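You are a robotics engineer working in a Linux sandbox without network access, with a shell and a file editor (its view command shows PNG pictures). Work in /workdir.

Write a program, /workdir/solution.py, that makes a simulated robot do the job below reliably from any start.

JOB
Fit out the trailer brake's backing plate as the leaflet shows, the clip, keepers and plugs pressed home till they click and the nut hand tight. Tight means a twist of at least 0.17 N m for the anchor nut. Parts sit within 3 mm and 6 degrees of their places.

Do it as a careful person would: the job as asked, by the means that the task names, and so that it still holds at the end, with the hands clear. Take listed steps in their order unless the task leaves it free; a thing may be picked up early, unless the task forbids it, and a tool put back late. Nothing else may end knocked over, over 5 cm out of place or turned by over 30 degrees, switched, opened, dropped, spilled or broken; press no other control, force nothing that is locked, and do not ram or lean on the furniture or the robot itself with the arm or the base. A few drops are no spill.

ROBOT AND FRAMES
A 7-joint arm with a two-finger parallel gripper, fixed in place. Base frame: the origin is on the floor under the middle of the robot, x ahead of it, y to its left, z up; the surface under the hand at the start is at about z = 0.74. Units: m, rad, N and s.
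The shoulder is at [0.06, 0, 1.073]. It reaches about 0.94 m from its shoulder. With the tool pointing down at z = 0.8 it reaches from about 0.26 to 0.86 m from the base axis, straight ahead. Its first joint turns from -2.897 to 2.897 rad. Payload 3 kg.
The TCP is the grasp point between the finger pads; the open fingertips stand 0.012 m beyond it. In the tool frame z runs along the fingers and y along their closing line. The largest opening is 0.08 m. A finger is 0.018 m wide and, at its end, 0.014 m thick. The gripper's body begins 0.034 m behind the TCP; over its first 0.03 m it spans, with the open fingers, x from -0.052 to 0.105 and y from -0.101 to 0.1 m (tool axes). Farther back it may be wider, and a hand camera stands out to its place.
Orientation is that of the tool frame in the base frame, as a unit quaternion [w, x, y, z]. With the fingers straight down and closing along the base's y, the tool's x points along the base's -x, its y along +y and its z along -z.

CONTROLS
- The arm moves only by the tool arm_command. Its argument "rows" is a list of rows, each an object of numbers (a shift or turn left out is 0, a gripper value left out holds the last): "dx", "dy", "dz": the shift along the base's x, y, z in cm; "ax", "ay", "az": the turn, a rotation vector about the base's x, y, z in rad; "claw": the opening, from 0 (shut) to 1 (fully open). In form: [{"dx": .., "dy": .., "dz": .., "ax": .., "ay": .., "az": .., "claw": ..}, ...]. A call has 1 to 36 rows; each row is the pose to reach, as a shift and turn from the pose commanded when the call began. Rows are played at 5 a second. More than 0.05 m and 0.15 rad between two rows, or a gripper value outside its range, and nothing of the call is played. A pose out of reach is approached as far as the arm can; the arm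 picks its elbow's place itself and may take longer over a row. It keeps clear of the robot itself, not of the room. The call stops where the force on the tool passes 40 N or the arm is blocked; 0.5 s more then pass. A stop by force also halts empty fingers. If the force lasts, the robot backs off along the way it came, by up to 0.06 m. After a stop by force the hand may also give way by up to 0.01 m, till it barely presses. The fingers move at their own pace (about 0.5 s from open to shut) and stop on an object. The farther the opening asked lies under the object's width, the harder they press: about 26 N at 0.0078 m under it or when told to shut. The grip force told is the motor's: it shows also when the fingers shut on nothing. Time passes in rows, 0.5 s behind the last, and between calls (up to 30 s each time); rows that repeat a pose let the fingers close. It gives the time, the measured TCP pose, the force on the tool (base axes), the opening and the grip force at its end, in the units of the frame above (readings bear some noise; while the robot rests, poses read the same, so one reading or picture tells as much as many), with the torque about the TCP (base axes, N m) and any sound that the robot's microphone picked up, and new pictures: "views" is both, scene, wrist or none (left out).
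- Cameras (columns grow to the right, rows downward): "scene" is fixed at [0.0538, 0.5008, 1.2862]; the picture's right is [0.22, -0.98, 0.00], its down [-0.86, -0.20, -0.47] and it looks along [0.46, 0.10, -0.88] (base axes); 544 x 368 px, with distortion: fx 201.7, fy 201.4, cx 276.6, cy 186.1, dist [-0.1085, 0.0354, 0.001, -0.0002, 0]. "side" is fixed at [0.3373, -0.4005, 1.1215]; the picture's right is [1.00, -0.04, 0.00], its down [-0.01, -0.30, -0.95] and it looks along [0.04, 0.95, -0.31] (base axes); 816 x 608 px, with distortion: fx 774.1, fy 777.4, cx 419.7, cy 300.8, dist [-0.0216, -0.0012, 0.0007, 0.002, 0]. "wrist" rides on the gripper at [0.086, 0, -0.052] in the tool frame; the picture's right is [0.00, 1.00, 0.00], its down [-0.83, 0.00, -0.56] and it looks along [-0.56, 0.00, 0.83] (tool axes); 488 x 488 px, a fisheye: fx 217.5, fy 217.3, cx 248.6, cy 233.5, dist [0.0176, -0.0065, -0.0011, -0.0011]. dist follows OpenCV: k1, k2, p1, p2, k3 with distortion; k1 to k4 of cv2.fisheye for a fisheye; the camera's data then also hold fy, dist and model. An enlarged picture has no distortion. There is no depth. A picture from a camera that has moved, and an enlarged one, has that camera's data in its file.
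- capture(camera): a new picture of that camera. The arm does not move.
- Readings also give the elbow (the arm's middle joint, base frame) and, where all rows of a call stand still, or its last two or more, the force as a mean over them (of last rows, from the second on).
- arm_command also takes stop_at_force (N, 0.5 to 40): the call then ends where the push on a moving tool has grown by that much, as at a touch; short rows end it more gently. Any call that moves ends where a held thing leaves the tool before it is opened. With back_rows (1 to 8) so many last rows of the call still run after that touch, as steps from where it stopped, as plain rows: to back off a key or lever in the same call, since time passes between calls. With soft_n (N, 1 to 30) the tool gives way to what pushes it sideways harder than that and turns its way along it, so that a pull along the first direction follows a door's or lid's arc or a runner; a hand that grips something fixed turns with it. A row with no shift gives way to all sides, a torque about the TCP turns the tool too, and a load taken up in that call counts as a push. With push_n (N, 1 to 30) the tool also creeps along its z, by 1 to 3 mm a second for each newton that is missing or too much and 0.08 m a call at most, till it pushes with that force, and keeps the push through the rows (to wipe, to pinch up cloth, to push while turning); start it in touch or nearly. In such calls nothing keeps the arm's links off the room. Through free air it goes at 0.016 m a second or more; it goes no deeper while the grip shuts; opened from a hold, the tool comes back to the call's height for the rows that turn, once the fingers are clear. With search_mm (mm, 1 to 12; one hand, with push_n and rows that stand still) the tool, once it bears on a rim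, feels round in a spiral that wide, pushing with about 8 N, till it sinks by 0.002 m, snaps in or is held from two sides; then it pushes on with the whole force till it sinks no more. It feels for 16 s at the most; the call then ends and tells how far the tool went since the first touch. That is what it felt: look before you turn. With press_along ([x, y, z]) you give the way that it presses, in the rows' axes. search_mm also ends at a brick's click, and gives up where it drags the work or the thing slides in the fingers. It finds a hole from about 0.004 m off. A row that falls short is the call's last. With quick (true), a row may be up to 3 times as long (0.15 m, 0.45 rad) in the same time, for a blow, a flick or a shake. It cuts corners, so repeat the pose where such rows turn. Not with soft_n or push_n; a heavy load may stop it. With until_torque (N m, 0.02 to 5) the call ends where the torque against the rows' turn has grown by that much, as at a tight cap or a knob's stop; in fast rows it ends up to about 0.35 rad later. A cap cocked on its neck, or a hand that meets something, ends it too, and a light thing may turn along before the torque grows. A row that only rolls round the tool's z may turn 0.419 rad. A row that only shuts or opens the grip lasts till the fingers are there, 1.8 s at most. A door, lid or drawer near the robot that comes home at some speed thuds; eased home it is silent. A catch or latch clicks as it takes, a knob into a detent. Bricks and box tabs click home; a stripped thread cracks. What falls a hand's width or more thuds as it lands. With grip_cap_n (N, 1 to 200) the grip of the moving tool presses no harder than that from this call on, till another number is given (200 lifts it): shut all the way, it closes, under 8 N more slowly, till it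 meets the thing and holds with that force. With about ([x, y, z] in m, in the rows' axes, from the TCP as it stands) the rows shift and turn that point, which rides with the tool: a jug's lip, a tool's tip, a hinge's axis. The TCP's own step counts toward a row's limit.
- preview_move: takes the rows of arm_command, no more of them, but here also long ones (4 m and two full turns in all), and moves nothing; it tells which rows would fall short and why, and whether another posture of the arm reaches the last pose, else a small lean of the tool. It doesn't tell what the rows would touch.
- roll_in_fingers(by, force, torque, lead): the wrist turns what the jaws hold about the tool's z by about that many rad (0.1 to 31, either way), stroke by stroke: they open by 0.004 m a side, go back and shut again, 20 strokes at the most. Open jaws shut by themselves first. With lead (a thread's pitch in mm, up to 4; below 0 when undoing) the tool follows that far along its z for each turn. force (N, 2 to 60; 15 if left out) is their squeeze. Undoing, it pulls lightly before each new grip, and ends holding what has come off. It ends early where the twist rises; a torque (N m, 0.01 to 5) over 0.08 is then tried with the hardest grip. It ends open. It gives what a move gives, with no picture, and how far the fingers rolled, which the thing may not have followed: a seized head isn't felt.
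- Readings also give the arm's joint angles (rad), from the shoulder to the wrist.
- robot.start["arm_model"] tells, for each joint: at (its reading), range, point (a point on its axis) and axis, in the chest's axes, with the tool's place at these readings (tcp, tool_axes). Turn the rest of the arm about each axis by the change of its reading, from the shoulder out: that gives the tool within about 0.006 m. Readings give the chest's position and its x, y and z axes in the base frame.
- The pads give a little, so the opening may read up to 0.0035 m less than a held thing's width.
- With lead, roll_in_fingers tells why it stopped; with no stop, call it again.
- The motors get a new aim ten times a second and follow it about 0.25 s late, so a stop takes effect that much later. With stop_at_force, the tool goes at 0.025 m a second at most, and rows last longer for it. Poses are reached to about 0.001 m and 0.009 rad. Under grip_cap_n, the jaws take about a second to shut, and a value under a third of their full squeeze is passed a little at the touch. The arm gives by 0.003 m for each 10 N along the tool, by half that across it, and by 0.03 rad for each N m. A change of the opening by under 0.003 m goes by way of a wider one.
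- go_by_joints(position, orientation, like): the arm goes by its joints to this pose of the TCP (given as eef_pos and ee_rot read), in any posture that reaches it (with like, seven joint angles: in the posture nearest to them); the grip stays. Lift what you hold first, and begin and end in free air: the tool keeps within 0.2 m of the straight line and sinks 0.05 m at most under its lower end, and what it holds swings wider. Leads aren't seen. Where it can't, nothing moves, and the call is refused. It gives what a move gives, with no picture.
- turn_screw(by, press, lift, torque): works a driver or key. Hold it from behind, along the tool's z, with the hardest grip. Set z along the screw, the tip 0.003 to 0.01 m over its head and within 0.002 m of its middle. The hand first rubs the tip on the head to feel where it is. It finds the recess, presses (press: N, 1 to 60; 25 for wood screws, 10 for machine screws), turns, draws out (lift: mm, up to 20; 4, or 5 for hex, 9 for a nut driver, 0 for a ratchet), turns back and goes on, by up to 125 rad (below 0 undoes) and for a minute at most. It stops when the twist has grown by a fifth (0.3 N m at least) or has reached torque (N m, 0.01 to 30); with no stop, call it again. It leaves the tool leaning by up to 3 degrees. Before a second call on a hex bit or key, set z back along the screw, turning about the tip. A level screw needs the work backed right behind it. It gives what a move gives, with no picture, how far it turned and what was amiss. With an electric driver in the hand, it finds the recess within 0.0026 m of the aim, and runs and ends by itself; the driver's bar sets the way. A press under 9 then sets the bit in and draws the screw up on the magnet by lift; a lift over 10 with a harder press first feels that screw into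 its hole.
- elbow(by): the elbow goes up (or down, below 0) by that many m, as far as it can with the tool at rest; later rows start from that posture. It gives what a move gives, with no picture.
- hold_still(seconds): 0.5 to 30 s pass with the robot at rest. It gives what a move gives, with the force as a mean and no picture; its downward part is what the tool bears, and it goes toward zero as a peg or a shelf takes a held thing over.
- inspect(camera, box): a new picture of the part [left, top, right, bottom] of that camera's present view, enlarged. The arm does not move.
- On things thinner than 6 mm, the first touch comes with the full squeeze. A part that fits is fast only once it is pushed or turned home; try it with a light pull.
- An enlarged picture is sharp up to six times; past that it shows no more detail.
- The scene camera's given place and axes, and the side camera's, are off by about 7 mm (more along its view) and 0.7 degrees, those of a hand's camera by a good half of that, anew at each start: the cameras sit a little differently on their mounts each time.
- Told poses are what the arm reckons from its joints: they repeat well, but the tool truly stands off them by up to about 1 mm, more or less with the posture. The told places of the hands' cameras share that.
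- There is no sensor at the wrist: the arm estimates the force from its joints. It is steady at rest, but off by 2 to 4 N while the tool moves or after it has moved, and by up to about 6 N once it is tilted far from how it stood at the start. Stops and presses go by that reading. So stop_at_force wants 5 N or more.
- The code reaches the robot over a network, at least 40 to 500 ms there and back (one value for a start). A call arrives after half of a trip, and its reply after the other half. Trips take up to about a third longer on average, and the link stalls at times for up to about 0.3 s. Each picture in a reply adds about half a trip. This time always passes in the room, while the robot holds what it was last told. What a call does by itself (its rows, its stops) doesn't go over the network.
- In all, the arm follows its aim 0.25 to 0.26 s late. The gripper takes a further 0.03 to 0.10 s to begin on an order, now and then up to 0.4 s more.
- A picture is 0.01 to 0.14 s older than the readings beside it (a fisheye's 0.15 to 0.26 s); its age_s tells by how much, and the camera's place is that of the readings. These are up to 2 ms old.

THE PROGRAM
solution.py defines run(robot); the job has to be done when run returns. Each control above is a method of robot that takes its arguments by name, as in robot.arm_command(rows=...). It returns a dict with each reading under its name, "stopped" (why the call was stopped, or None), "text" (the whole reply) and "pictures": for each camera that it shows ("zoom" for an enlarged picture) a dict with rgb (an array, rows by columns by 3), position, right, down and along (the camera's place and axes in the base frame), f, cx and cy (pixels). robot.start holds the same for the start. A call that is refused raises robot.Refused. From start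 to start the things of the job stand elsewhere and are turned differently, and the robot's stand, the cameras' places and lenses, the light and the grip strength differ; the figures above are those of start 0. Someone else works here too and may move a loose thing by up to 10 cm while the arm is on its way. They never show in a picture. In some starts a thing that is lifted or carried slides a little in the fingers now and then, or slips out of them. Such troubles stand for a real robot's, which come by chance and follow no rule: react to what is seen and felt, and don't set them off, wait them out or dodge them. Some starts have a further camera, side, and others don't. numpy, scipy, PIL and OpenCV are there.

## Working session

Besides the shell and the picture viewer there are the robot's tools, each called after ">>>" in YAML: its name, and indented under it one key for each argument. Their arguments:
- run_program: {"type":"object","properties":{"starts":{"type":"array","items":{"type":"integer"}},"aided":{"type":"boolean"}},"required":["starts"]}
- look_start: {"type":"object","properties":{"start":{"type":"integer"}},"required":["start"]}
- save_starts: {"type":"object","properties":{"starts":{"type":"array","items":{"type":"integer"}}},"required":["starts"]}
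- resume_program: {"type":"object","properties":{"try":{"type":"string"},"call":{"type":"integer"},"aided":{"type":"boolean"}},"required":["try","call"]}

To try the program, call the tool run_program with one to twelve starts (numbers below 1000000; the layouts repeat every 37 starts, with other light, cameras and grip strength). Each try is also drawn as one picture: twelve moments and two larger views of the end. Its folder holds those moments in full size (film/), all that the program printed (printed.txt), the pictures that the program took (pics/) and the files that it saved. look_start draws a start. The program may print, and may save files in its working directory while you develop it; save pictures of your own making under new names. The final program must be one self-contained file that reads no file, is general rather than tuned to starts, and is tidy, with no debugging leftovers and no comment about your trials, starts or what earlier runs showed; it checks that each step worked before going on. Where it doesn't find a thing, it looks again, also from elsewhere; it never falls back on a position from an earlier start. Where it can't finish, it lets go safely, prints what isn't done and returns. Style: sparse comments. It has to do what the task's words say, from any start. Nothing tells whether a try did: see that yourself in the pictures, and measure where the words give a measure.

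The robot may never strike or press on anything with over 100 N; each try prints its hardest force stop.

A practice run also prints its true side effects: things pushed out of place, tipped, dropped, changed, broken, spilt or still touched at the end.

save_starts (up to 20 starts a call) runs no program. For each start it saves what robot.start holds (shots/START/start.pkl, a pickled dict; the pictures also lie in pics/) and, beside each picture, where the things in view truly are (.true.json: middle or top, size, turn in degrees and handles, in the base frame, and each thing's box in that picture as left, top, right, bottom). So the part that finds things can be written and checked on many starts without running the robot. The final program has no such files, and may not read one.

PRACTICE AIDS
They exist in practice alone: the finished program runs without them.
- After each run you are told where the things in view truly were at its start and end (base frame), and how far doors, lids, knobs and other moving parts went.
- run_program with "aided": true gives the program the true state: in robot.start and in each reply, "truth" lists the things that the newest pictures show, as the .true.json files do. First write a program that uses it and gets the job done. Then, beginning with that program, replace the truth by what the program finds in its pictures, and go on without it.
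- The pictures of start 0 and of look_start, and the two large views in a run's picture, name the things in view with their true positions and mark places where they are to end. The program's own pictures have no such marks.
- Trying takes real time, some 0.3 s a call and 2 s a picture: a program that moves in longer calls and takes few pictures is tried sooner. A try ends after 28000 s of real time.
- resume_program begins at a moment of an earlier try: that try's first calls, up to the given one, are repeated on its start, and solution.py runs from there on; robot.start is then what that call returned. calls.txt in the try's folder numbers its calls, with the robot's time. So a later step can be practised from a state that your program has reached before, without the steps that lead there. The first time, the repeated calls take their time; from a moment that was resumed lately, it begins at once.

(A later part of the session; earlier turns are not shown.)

>>> run_program:
  starts: [2,15,16,17,18,20,21,22]
  aided: true

```text
start 2: the program ran to its end; ended at 1069 s after 587 calls; force stops 0; side effects: none; picture: runs/016_start2/film.png
truly, at the start (base frame, m): curved magnet lever middle [0.471, 0.473, 0.782], turned -45.0 degrees; short green spring middle [0.286, 0.408, 0.755], turned -43.0 degrees; round brake magnet middle [0.279, 0.603, 0.756], turned 73.0 degrees; brown lined brake shoe middle [0.384, 0.541, 0.769], turned -45.0 degrees; grey lined brake shoe middle [0.796, 0.115, 0.769], turned -45.0 degrees; star wheel adjuster middle [0.916, -0.036, 0.754], turned -138.0 degrees; spring seat middle [0.766, 0.267, 0.76], turned -45.0 degrees; red hold down spring middle [0.674, 0.039, 0.76], turned 52.0 degrees; spring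 seat middle [0.799, 0.233, 0.76], turned -45.0 degrees; red hold down spring middle [0.68, 0.145, 0.76], turned -43.0 degrees; wide anchor washer middle [0.601, 0.099, 0.759], turned -45.0 degrees; white magnet clip middle [0.332, 0.372, 0.756], turned 180.0 degrees; gold spring keeper middle [0.729, 0.378, 0.746], turned 35.0 degrees; rubber blanking plug middle [0.649, -0.044, 0.749], turned 21.0 degrees; gold spring keeper middle [0.718, 0.216, 0.754], turned 120.0 degrees; rubber blanking plug middle [0.748, -0.076, 0.758], turned -135.0 degrees
truly, at the end (base frame, m): curved magnet lever middle [0.548, 0.327, 0.786], turned -45.0 degrees; short green spring middle [0.527, 0.265, 0.775], turned -52.0 degrees; round brake magnet middle [0.527, 0.265, 0.791], turned 20.0 degrees; brown lined brake shoe middle [0.522, 0.362, 0.781], turned -45.0 degrees; grey lined brake shoe middle [0.623, 0.26, 0.781], turned -44.0 degrees; star wheel adjuster middle [0.495, 0.233, 0.779], turned -45.0 degrees; spring seat middle [0.5, 0.377, 0.786], turned -30.0 degrees; red hold down spring middle [0.499, 0.378, 0.8], turned -53.0 degrees; spring seat middle [0.639, 0.238, 0.786], turned 60.0 degrees; red hold down spring middle [0.639, 0.238, 0.8], turned 115.0 degrees; wide anchor washer middle [0.642, 0.38, 0.785], turned 40.0 degrees; white magnet clip middle [0.527, 0.265, 0.809], turned 155.0 degrees; gold spring keeper middle [0.499, 0.378, 0.817], turned -20.0 degrees; rubber blanking plug middle [0.63, 0.297, 0.772], turned 122.0 degrees; gold spring keeper middle [0.639, 0.238, 0.817], turned 133.0 degrees; rubber blanking plug middle [0.6, 0.254, 0.771], turned -50.0 degrees

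start 15: the program ran to its end; ended at 1314 s after 768 calls; force stops 0; side effects: none; picture: runs/016_start15/film.png
truly, at the start (base frame, m): curved magnet lever middle [0.364, 0.65, 0.782], turned -45.0 degrees; short green spring middle [0.187, 0.607, 0.755], turned -150.0 degrees; round brake magnet middle [0.17, 0.777, 0.756], turned -67.0 degrees; brown lined brake shoe middle [0.278, 0.718, 0.769], turned -45.0 degrees; grey lined brake shoe middle [0.77, 0.239, 0.766], turned -118.0 degrees; star wheel adjuster middle [0.54, 0.187, 0.763], turned -56.0 degrees; spring seat middle [0.66, 0.443, 0.76], turned -45.0 degrees; red hold down spring middle [0.657, 0.537, 0.751], turned 116.0 degrees; spring seat middle [0.693, 0.41, 0.76], turned -45.0 degrees; red hold down spring middle [0.636, 0.367, 0.76], turned 145.0 degrees; wide anchor washer middle [0.495, 0.276, 0.759], turned -45.0 degrees; white magnet clip middle [0.404, 0.247, 0.747], turned 138.0 degrees; gold spring keeper middle [0.723, 0.452, 0.75], turned 72.0 degrees; rubber blanking plug middle [0.581, 0.081, 0.749], turned 115.0 degrees; gold spring keeper middle [0.672, 0.178, 0.754], turned -131.0 degrees; rubber blanking plug middle [0.549, 0.109, 0.749], turned 175.0 degrees
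truly, at the end (base frame, m): curved magnet lever middle [0.441, 0.504, 0.786], turned -45.0 degrees; short green spring middle [0.42, 0.442, 0.775], turned -129.0 degrees; round brake magnet middle [0.42, 0.442, 0.791], turned -101.0 degrees; brown lined brake shoe middle [0.415, 0.538, 0.781], turned -45.0 degrees; grey lined brake shoe middle [0.517, 0.437, 0.781], turned -44.0 degrees; star wheel adjuster middle [0.39, 0.411, 0.779], turned -45.0 degrees; spring seat middle [0.394, 0.554, 0.786], turned -65.0 degrees; red hold down spring middle [0.533, 0.415, 0.8], turned 32.0 degrees; spring seat middle [0.534, 0.415, 0.786], turned -90.0 degrees; red hold down spring middle [0.393, 0.554, 0.8], turned 83.0 degrees; wide anchor washer middle [0.536, 0.557, 0.785], turned 93.0 degrees; white magnet clip middle [0.42, 0.442, 0.809], turned 127.0 degrees; gold spring keeper middle [0.533, 0.414, 0.817], turned -38.0 degrees; rubber blanking plug middle [0.494, 0.431, 0.771], turned -173.0 degrees; gold spring keeper middle [0.393, 0.554, 0.817], turned -91.0 degrees; rubber blanking plug middle [0.524, 0.474, 0.771], turned -121.0 degrees

start 16: the program ran to its end; ended at 7165 s after 3621 calls; force stops 0; side effects: none; picture: runs/016_start16/film.png
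truly, at the start (base frame, m): curved magnet lever middle [0.294, 0.579, 0.782], turned -45.0 degrees; short green spring middle [0.19, 0.508, 0.755], turned 124.0 degrees; round brake magnet middle [0.12, 0.487, 0.759], turned -134.0 degrees; brown lined brake shoe middle [0.178, 0.752, 0.769], turned 134.0 degrees; grey lined brake shoe middle [0.619, 0.221, 0.769], turned -45.0 degrees; star wheel adjuster middle [0.659, 0.088, 0.754], turned 148.0 degrees; spring seat middle [0.589, 0.373, 0.76], turned -45.0 degrees; red hold down spring middle [0.675, 0.162, 0.76], turned 27.0 degrees; spring seat middle [0.622, 0.339, 0.76], turned -45.0 degrees; red hold down spring middle [0.595, 0.083, 0.76], turned -13.0 degrees; wide anchor washer middle [0.424, 0.205, 0.759], turned -45.0 degrees; white magnet clip middle [0.199, 0.575, 0.756], turned 139.0 degrees; gold spring keeper middle [0.694, 0.363, 0.746], turned -146.0 degrees; rubber blanking plug middle [0.443, 0.084, 0.749], turned -65.0 degrees; gold spring keeper middle [0.632, 0.432, 0.746], turned -179.0 degrees; rubber blanking plug middle [0.207, 0.321, 0.751], turned 134.0 degrees
truly, at the end (base frame, m): curved magnet lever middle [0.367, 0.438, 0.786], turned -45.0 degrees; short green spring middle [0.345, 0.377, 0.775], turned 70.0 degrees; round brake magnet middle [0.345, 0.377, 0.791], turned -152.0 degrees; brown lined brake shoe middle [0.341, 0.474, 0.781], turned -45.0 degrees; grey lined brake shoe middle [0.441, 0.371, 0.781], turned -45.0 degrees; star wheel adjuster middle [0.147, 0.632, 0.763], turned -30.0 degrees; spring seat middle [0.319, 0.491, 0.786], turned 2.0 degrees; red hold down spring middle [0.378, 0.406, 0.767], turned 76.0 degrees; spring seat middle [0.52, 0.325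, 0.752], turned 90.0 degrees; red hold down spring middle [0.336, 0.476, 0.773], turned 8.0 degrees; wide anchor washer middle [0.461, 0.491, 0.785], turned 50.0 degrees; white magnet clip middle [0.345, 0.377, 0.808], turned 106.0 degrees; gold spring keeper middle [0.457, 0.349, 0.817], turned -110.0 degrees; rubber blanking plug middle [0.455, 0.384, 0.772], turned 131.0 degrees; gold spring keeper middle [0.319, 0.491, 0.817], turned 145.0 degrees; rubber blanking plug middle [0.079, 0.53, 0.758], turned 138.0 degrees

start 17: the program ran to its end; ended at 1774 s after 992 calls; force stops 0; side effects: none; picture: runs/016_start17/film.png
truly, at the start (base frame, m): curved magnet lever middle [0.471, 0.544, 0.782], turned -45.0 degrees; short green spring middle [0.262, 0.401, 0.746], turned 25.0 degrees; round brake magnet middle [0.328, 0.342, 0.755], turned -105.0 degrees; brown lined brake shoe middle [0.344, 0.701, 0.769], turned 84.0 degrees; grey lined brake shoe middle [0.894, 0.19, 0.766], turned -99.0 degrees; star wheel adjuster middle [0.414, 0.249, 0.754], turned 141.0 degrees; spring seat middle [0.766, 0.337, 0.76], turned -45.0 degrees; red hold down spring middle [0.694, 0.206, 0.76], turned -160.0 degrees; spring seat middle [0.799, 0.304, 0.76], turned -45.0 degrees; red hold down spring middle [0.499, 0.16, 0.749], turned -45.0 degrees; wide anchor washer middle [0.601, 0.17, 0.759], turned -45.0 degrees; white magnet clip middle [0.241, 0.456, 0.756], turned 106.0 degrees; gold spring keeper middle [0.485, 0.214, 0.754], turned -67.0 degrees; rubber blanking plug middle [0.716, 0.049, 0.758], turned -16.0 degrees; gold spring keeper middle [0.569, 0.11, 0.75], turned -150.0 degrees; rubber blanking plug middle [0.732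, 0.009, 0.758], turned -126.0 degrees
truly, at the end (base frame, m): curved magnet lever middle [0.548, 0.397, 0.786], turned -45.0 degrees; short green spring middle [0.527, 0.336, 0.775], turned 5.0 degrees; round brake magnet middle [0.527, 0.336, 0.791], turned -133.0 degrees; brown lined brake shoe middle [0.522, 0.432, 0.781], turned -45.0 degrees; grey lined brake shoe middle [0.623, 0.331, 0.781], turned -45.0 degrees; star wheel adjuster middle [0.496, 0.304, 0.779], turned 136.0 degrees; spring seat middle [0.64, 0.309, 0.786], turned 169.0 degrees; red hold down spring middle [0.64, 0.308, 0.8], turned -106.0 degrees; spring seat middle [0.5, 0.448, 0.786], turned -62.0 degrees; red hold down spring middle [0.499, 0.449, 0.8], turned 128.0 degrees; wide anchor washer middle [0.641, 0.451, 0.785], turned 48.0 degrees; white magnet clip middle [0.526, 0.336, 0.809], turned 66.0 degrees; gold spring keeper middle [0.498, 0.342, 0.766], turned 50.0 degrees; rubber blanking plug middle [0.63, 0.368, 0.771], turned 10.0 degrees; gold spring keeper middle [0.499, 0.448, 0.817], turned -16.0 degrees; rubber blanking plug middle [0.6, 0.325, 0.771], turned -92.0 degrees

start 18: the program ran to its end; ended at 2628 s after 1646 calls; force stops 0; side effects: br adjuster on the floor; picture: runs/016_start18/film.png
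truly, at the start (base frame, m): curved magnet lever middle [0.506, 0.367, 0.782], turned -45.0 degrees; short green spring middle [0.332, 0.509, 0.75], turned -108.0 degrees; round brake magnet middle [0.399, 0.269, 0.759], turned 115.0 degrees; brown lined brake shoe middle [0.379, 0.428, 0.769], turned -45.0 degrees; grey lined brake shoe middle [0.831, 0.009, 0.769], turned -45.0 degrees; star wheel adjuster middle [0.75, -0.165, 0.763], turned 130.0 degrees; spring seat middle [0.801, 0.161, 0.76], turned -45.0 degrees; red hold down spring middle [0.779, 0.081, 0.76], turned -73.0 degrees; spring seat middle [0.834, 0.127, 0.76], turned -45.0 degrees; red hold down spring middle [0.659, -0.103, 0.76], turned -147.0 degrees; wide anchor washer middle [0.636, -0.007, 0.759], turned -45.0 degrees; white magnet clip middle [0.39, 0.123, 0.747], turned -22.0 degrees; gold spring keeper middle [0.812, -0.137, 0.754], turned -160.0 degrees; rubber blanking plug middle [0.684, -0.025, 0.758], turned -47.0 degrees; gold spring keeper middle [0.947, -0.013, 0.754], turned 68.0 degrees; rubber blanking plug middle [0.567, -0.047, 0.749], turned 92.0 degrees
truly, at the end (base frame, m): curved magnet lever middle [0.583, 0.221, 0.786], turned -46.0 degrees; round brake magnet middle [0.561, 0.16, 0.791], turned 142.0 degrees; brown lined brake shoe middle [0.557, 0.255, 0.781], turned -45.0 degrees; grey lined brake shoe middle [0.659, 0.154, 0.781], turned -45.0 degrees; star wheel adjuster middle [0.607, -0.02, 0.014], turned 29.0 degrees; spring seat middle [0.535, 0.271, 0.786], turned -27.0 degrees; red hold down spring middle [0.675, 0.132, 0.8], turned 167.0 degrees; spring seat middle [0.675, 0.132, 0.786], turned 146.0 degrees; red hold down spring middle [0.536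, 0.271, 0.8], turned -62.0 degrees; wide anchor washer middle [0.657, 0.161, 0.774], turned -2.0 degrees; white magnet clip middle [0.561, 0.16, 0.809], turned -27.0 degrees; gold spring keeper middle [0.535, 0.272, 0.817], turned -145.0 degrees; rubber blanking plug middle [0.636, 0.148, 0.771], turned -137.0 degrees; gold spring keeper middle [0.675, 0.132, 0.817], turned 20.0 degrees; rubber blanking plug middle [0.666, 0.191, 0.771], turned 11.0 degrees; anchor nut middle [0.433, 0.098, 0.746], turned 82.0 degrees

start 20: the program ran to its end; ended at 1349 s after 817 calls; force stops 0; side effects: br adjuster on the floor; picture: runs/016_start20/film.png
truly, at the start (base frame, m): curved magnet lever middle [0.364, 0.579, 0.782], turned -45.0 degrees; short green spring middle [0.215, 0.389, 0.746], turned -67.0 degrees; round brake magnet middle [0.174, 0.453, 0.759], turned -147.0 degrees; brown lined brake shoe middle [0.299, 0.711, 0.769], turned 125.0 degrees; grey lined brake shoe middle [0.69, 0.221, 0.769], turned -45.0 degrees; star wheel adjuster middle [0.759, 0.153, 0.763], turned -164.0 degrees; spring seat middle [0.66, 0.373, 0.76], turned -45.0 degrees; red hold down spring middle [0.827, 0.363, 0.751], turned 165.0 degrees; spring seat middle [0.693, 0.339, 0.76], turned -45.0 degrees; red hold down spring middle [0.609, 0.06, 0.76], turned 158.0 degrees; wide anchor washer middle [0.495, 0.205, 0.759], turned -45.0 degrees; white magnet clip middle [0.167, 0.523, 0.756], turned 52.0 degrees; gold spring keeper middle [0.433, 0.157, 0.746], turned 59.0 degrees; rubber blanking plug middle [0.624, 0.498, 0.749], turned 93.0 degrees; gold spring keeper middle [0.699, 0.103, 0.754], turned -48.0 degrees; rubber blanking plug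 middle [0.498, 0.103, 0.751], turned -48.0 degrees
truly, at the end (base frame, m): curved magnet lever middle [0.442, 0.432, 0.786], turned -45.0 degrees; short green spring middle [0.42, 0.371, 0.775], turned -92.0 degrees; round brake magnet middle [0.421, 0.371, 0.791], turned 161.0 degrees; brown lined brake shoe middle [0.415, 0.467, 0.781], turned -45.0 degrees; grey lined brake shoe middle [0.517, 0.366, 0.781], turned -45.0 degrees; star wheel adjuster middle [0.335, -0.152, 0.014], turned 80.0 degrees; spring seat middle [0.394, 0.483, 0.786], turned -70.0 degrees; red hold down spring middle [0.533, 0.344, 0.8], turned -150.0 degrees; spring seat middle [0.533, 0.343, 0.786], turned -174.0 degrees; red hold down spring middle [0.393, 0.484, 0.8], turned -77.0 degrees; wide anchor washer middle [0.536, 0.485, 0.785], turned -1.0 degrees; white magnet clip middle [0.421, 0.371, 0.809], turned 27.0 degrees; gold spring keeper middle [0.393, 0.484, 0.817], turned 35.0 degrees; rubber blanking plug middle [0.494, 0.36, 0.771], turned 148.0 degrees; gold spring keeper middle [0.533, 0.344, 0.817], turned -84.0 degrees; rubber blanking plug middle [0.524, 0.403, 0.772], turned -26.0 degrees

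start 21: the program ran to its end; ended at 2748 s after 1578 calls; force stops 1, the hardest at 40 N; side effects: none; picture: runs/016_start21/film.png
truly, at the start (base frame, m): curved magnet lever middle [0.294, 0.65, 0.782], turned -45.0 degrees; short green spring middle [0.128, 0.477, 0.746], turned 150.0 degrees; round brake magnet middle [0.107, 0.569, 0.759], turned 179.0 degrees; brown lined brake shoe middle [0.115, 0.804, 0.767], turned 108.0 degrees; grey lined brake shoe middle [0.646, 0.226, 0.766], turned -125.0 degrees; star wheel adjuster middle [0.531, 0.336, 0.763], turned 69.0 degrees; spring seat middle [0.589, 0.443, 0.76], turned -45.0 degrees; red hold down spring middle [0.364, 0.223, 0.749], turned 135.0 degrees; spring seat middle [0.622, 0.41, 0.76], turned -45.0 degrees; red hold down spring middle [0.34, 0.243, 0.751], turned 133.0 degrees; wide anchor washer middle [0.424, 0.276, 0.759], turned -45.0 degrees; white magnet clip middle [0.169, 0.423, 0.747], turned 143.0 degrees; gold spring keeper middle [0.734, 0.29, 0.754], turned -149.0 degrees; rubber blanking plug middle [0.545, 0.571, 0.749], turned 19.0 degrees; gold spring keeper middle [0.431, 0.171, 0.746], turned -129.0 degrees; rubber blanking plug middle [0.238, 0.359, 0.749], turned -105.0 degrees
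truly, at the end (base frame, m): curved magnet lever middle [0.371, 0.504, 0.786], turned -45.0 degrees; short green spring middle [0.35, 0.443, 0.775], turned 111.0 degrees; round brake magnet middle [0.35, 0.443, 0.791], turned 144.0 degrees; brown lined brake shoe middle [0.344, 0.538, 0.781], turned -45.0 degrees; grey lined brake shoe middle [0.445, 0.436, 0.781], turned -45.0 degrees; star wheel adjuster middle [0.32, 0.41, 0.779], turned 136.0 degrees; spring seat middle [0.323, 0.555, 0.786], turned 140.0 degrees; red hold down spring middle [0.462, 0.415, 0.8], turned -49.0 degrees; spring seat middle [0.462, 0.415, 0.786], turned 40.0 degrees; red hold down spring middle [0.323, 0.554, 0.8], turned 168.0 degrees; wide anchor washer middle [0.465, 0.556, 0.785], turned -24.0 degrees; white magnet clip middle [0.35, 0.442, 0.809], turned 159.0 degrees; gold spring keeper middle [0.322, 0.554, 0.817], turned -64.0 degrees; rubber blanking plug middle [0.466, 0.506, 0.772], turned 66.0 degrees; gold spring keeper middle [0.39, 0.406, 0.766], turned -52.0 degrees; rubber blanking plug middle [0.454, 0.474, 0.771], turned -170.0 degrees

start 22: the program ran to its end; ended at 1900 s after 1108 calls; force stops 0; side effects: br adjuster on the floor; picture: runs/016_start22/film.png
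truly, at the start (base frame, m): curved magnet lever middle [0.364, 0.579, 0.782], turned -45.0 degrees; short green spring middle [0.279, 0.505, 0.755], turned 86.0 degrees; round brake magnet middle [0.127, 0.48, 0.756], turned 4.0 degrees; brown lined brake shoe middle [0.255, 0.73, 0.769], turned -57.0 degrees; grey lined brake shoe middle [0.69, 0.221, 0.769], turned -45.0 degrees; star wheel adjuster middle [0.657, 0.067, 0.763], turned 51.0 degrees; spring seat middle [0.66, 0.373, 0.76], turned -45.0 degrees; red hold down spring middle [0.675, 0.447, 0.751], turned 180.0 degrees; spring seat middle [0.693, 0.339, 0.76], turned -45.0 degrees; red hold down spring middle [0.607, 0.262, 0.76], turned -33.0 degrees; wide anchor washer middle [0.495, 0.205, 0.759], turned -45.0 degrees; white magnet clip middle [0.288, 0.294, 0.747], turned 120.0 degrees; gold spring keeper middle [0.511, 0.07, 0.746], turned 96.0 degrees; rubber blanking plug middle [0.325, 0.266, 0.751], turned -47.0 degrees; gold spring keeper middle [0.596, 0.514, 0.746], turned -178.0 degrees; rubber blanking plug middle [0.377, 0.212, 0.751], turned 134.0 degrees
truly, at the end (base frame, m): curved magnet lever middle [0.442, 0.433, 0.786], turned -45.0 degrees; short green spring middle [0.42, 0.37, 0.775], turned 41.0 degrees; round brake magnet middle [0.421, 0.372, 0.791], turned -72.0 degrees; brown lined brake shoe middle [0.416, 0.468, 0.781], turned -45.0 degrees; grey lined brake shoe middle [0.517, 0.366, 0.781], turned -45.0 degrees; star wheel adjuster middle [0.198, 0.209, 0.014], turned 55.0 degrees; spring seat middle [0.393, 0.484, 0.786], turned 170.0 degrees; red hold down spring middle [0.533, 0.344, 0.8], turned -151.0 degrees; spring seat middle [0.534, 0.343, 0.786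], turned -174.0 degrees; red hold down spring middle [0.394, 0.484, 0.8], turned -57.0 degrees; wide anchor washer middle [0.513, 0.374, 0.774], turned -149.0 degrees; white magnet clip middle [0.42, 0.371, 0.809], turned 115.0 degrees; gold spring keeper middle [0.393, 0.484, 0.817], turned 71.0 degrees; rubber blanking plug middle [0.524, 0.403, 0.772], turned 102.0 degrees; gold spring keeper middle [0.533, 0.344, 0.817], turned -119.0 degrees; rubber blanking plug middle [0.494, 0.36, 0.771], turned -168.0 degrees
```

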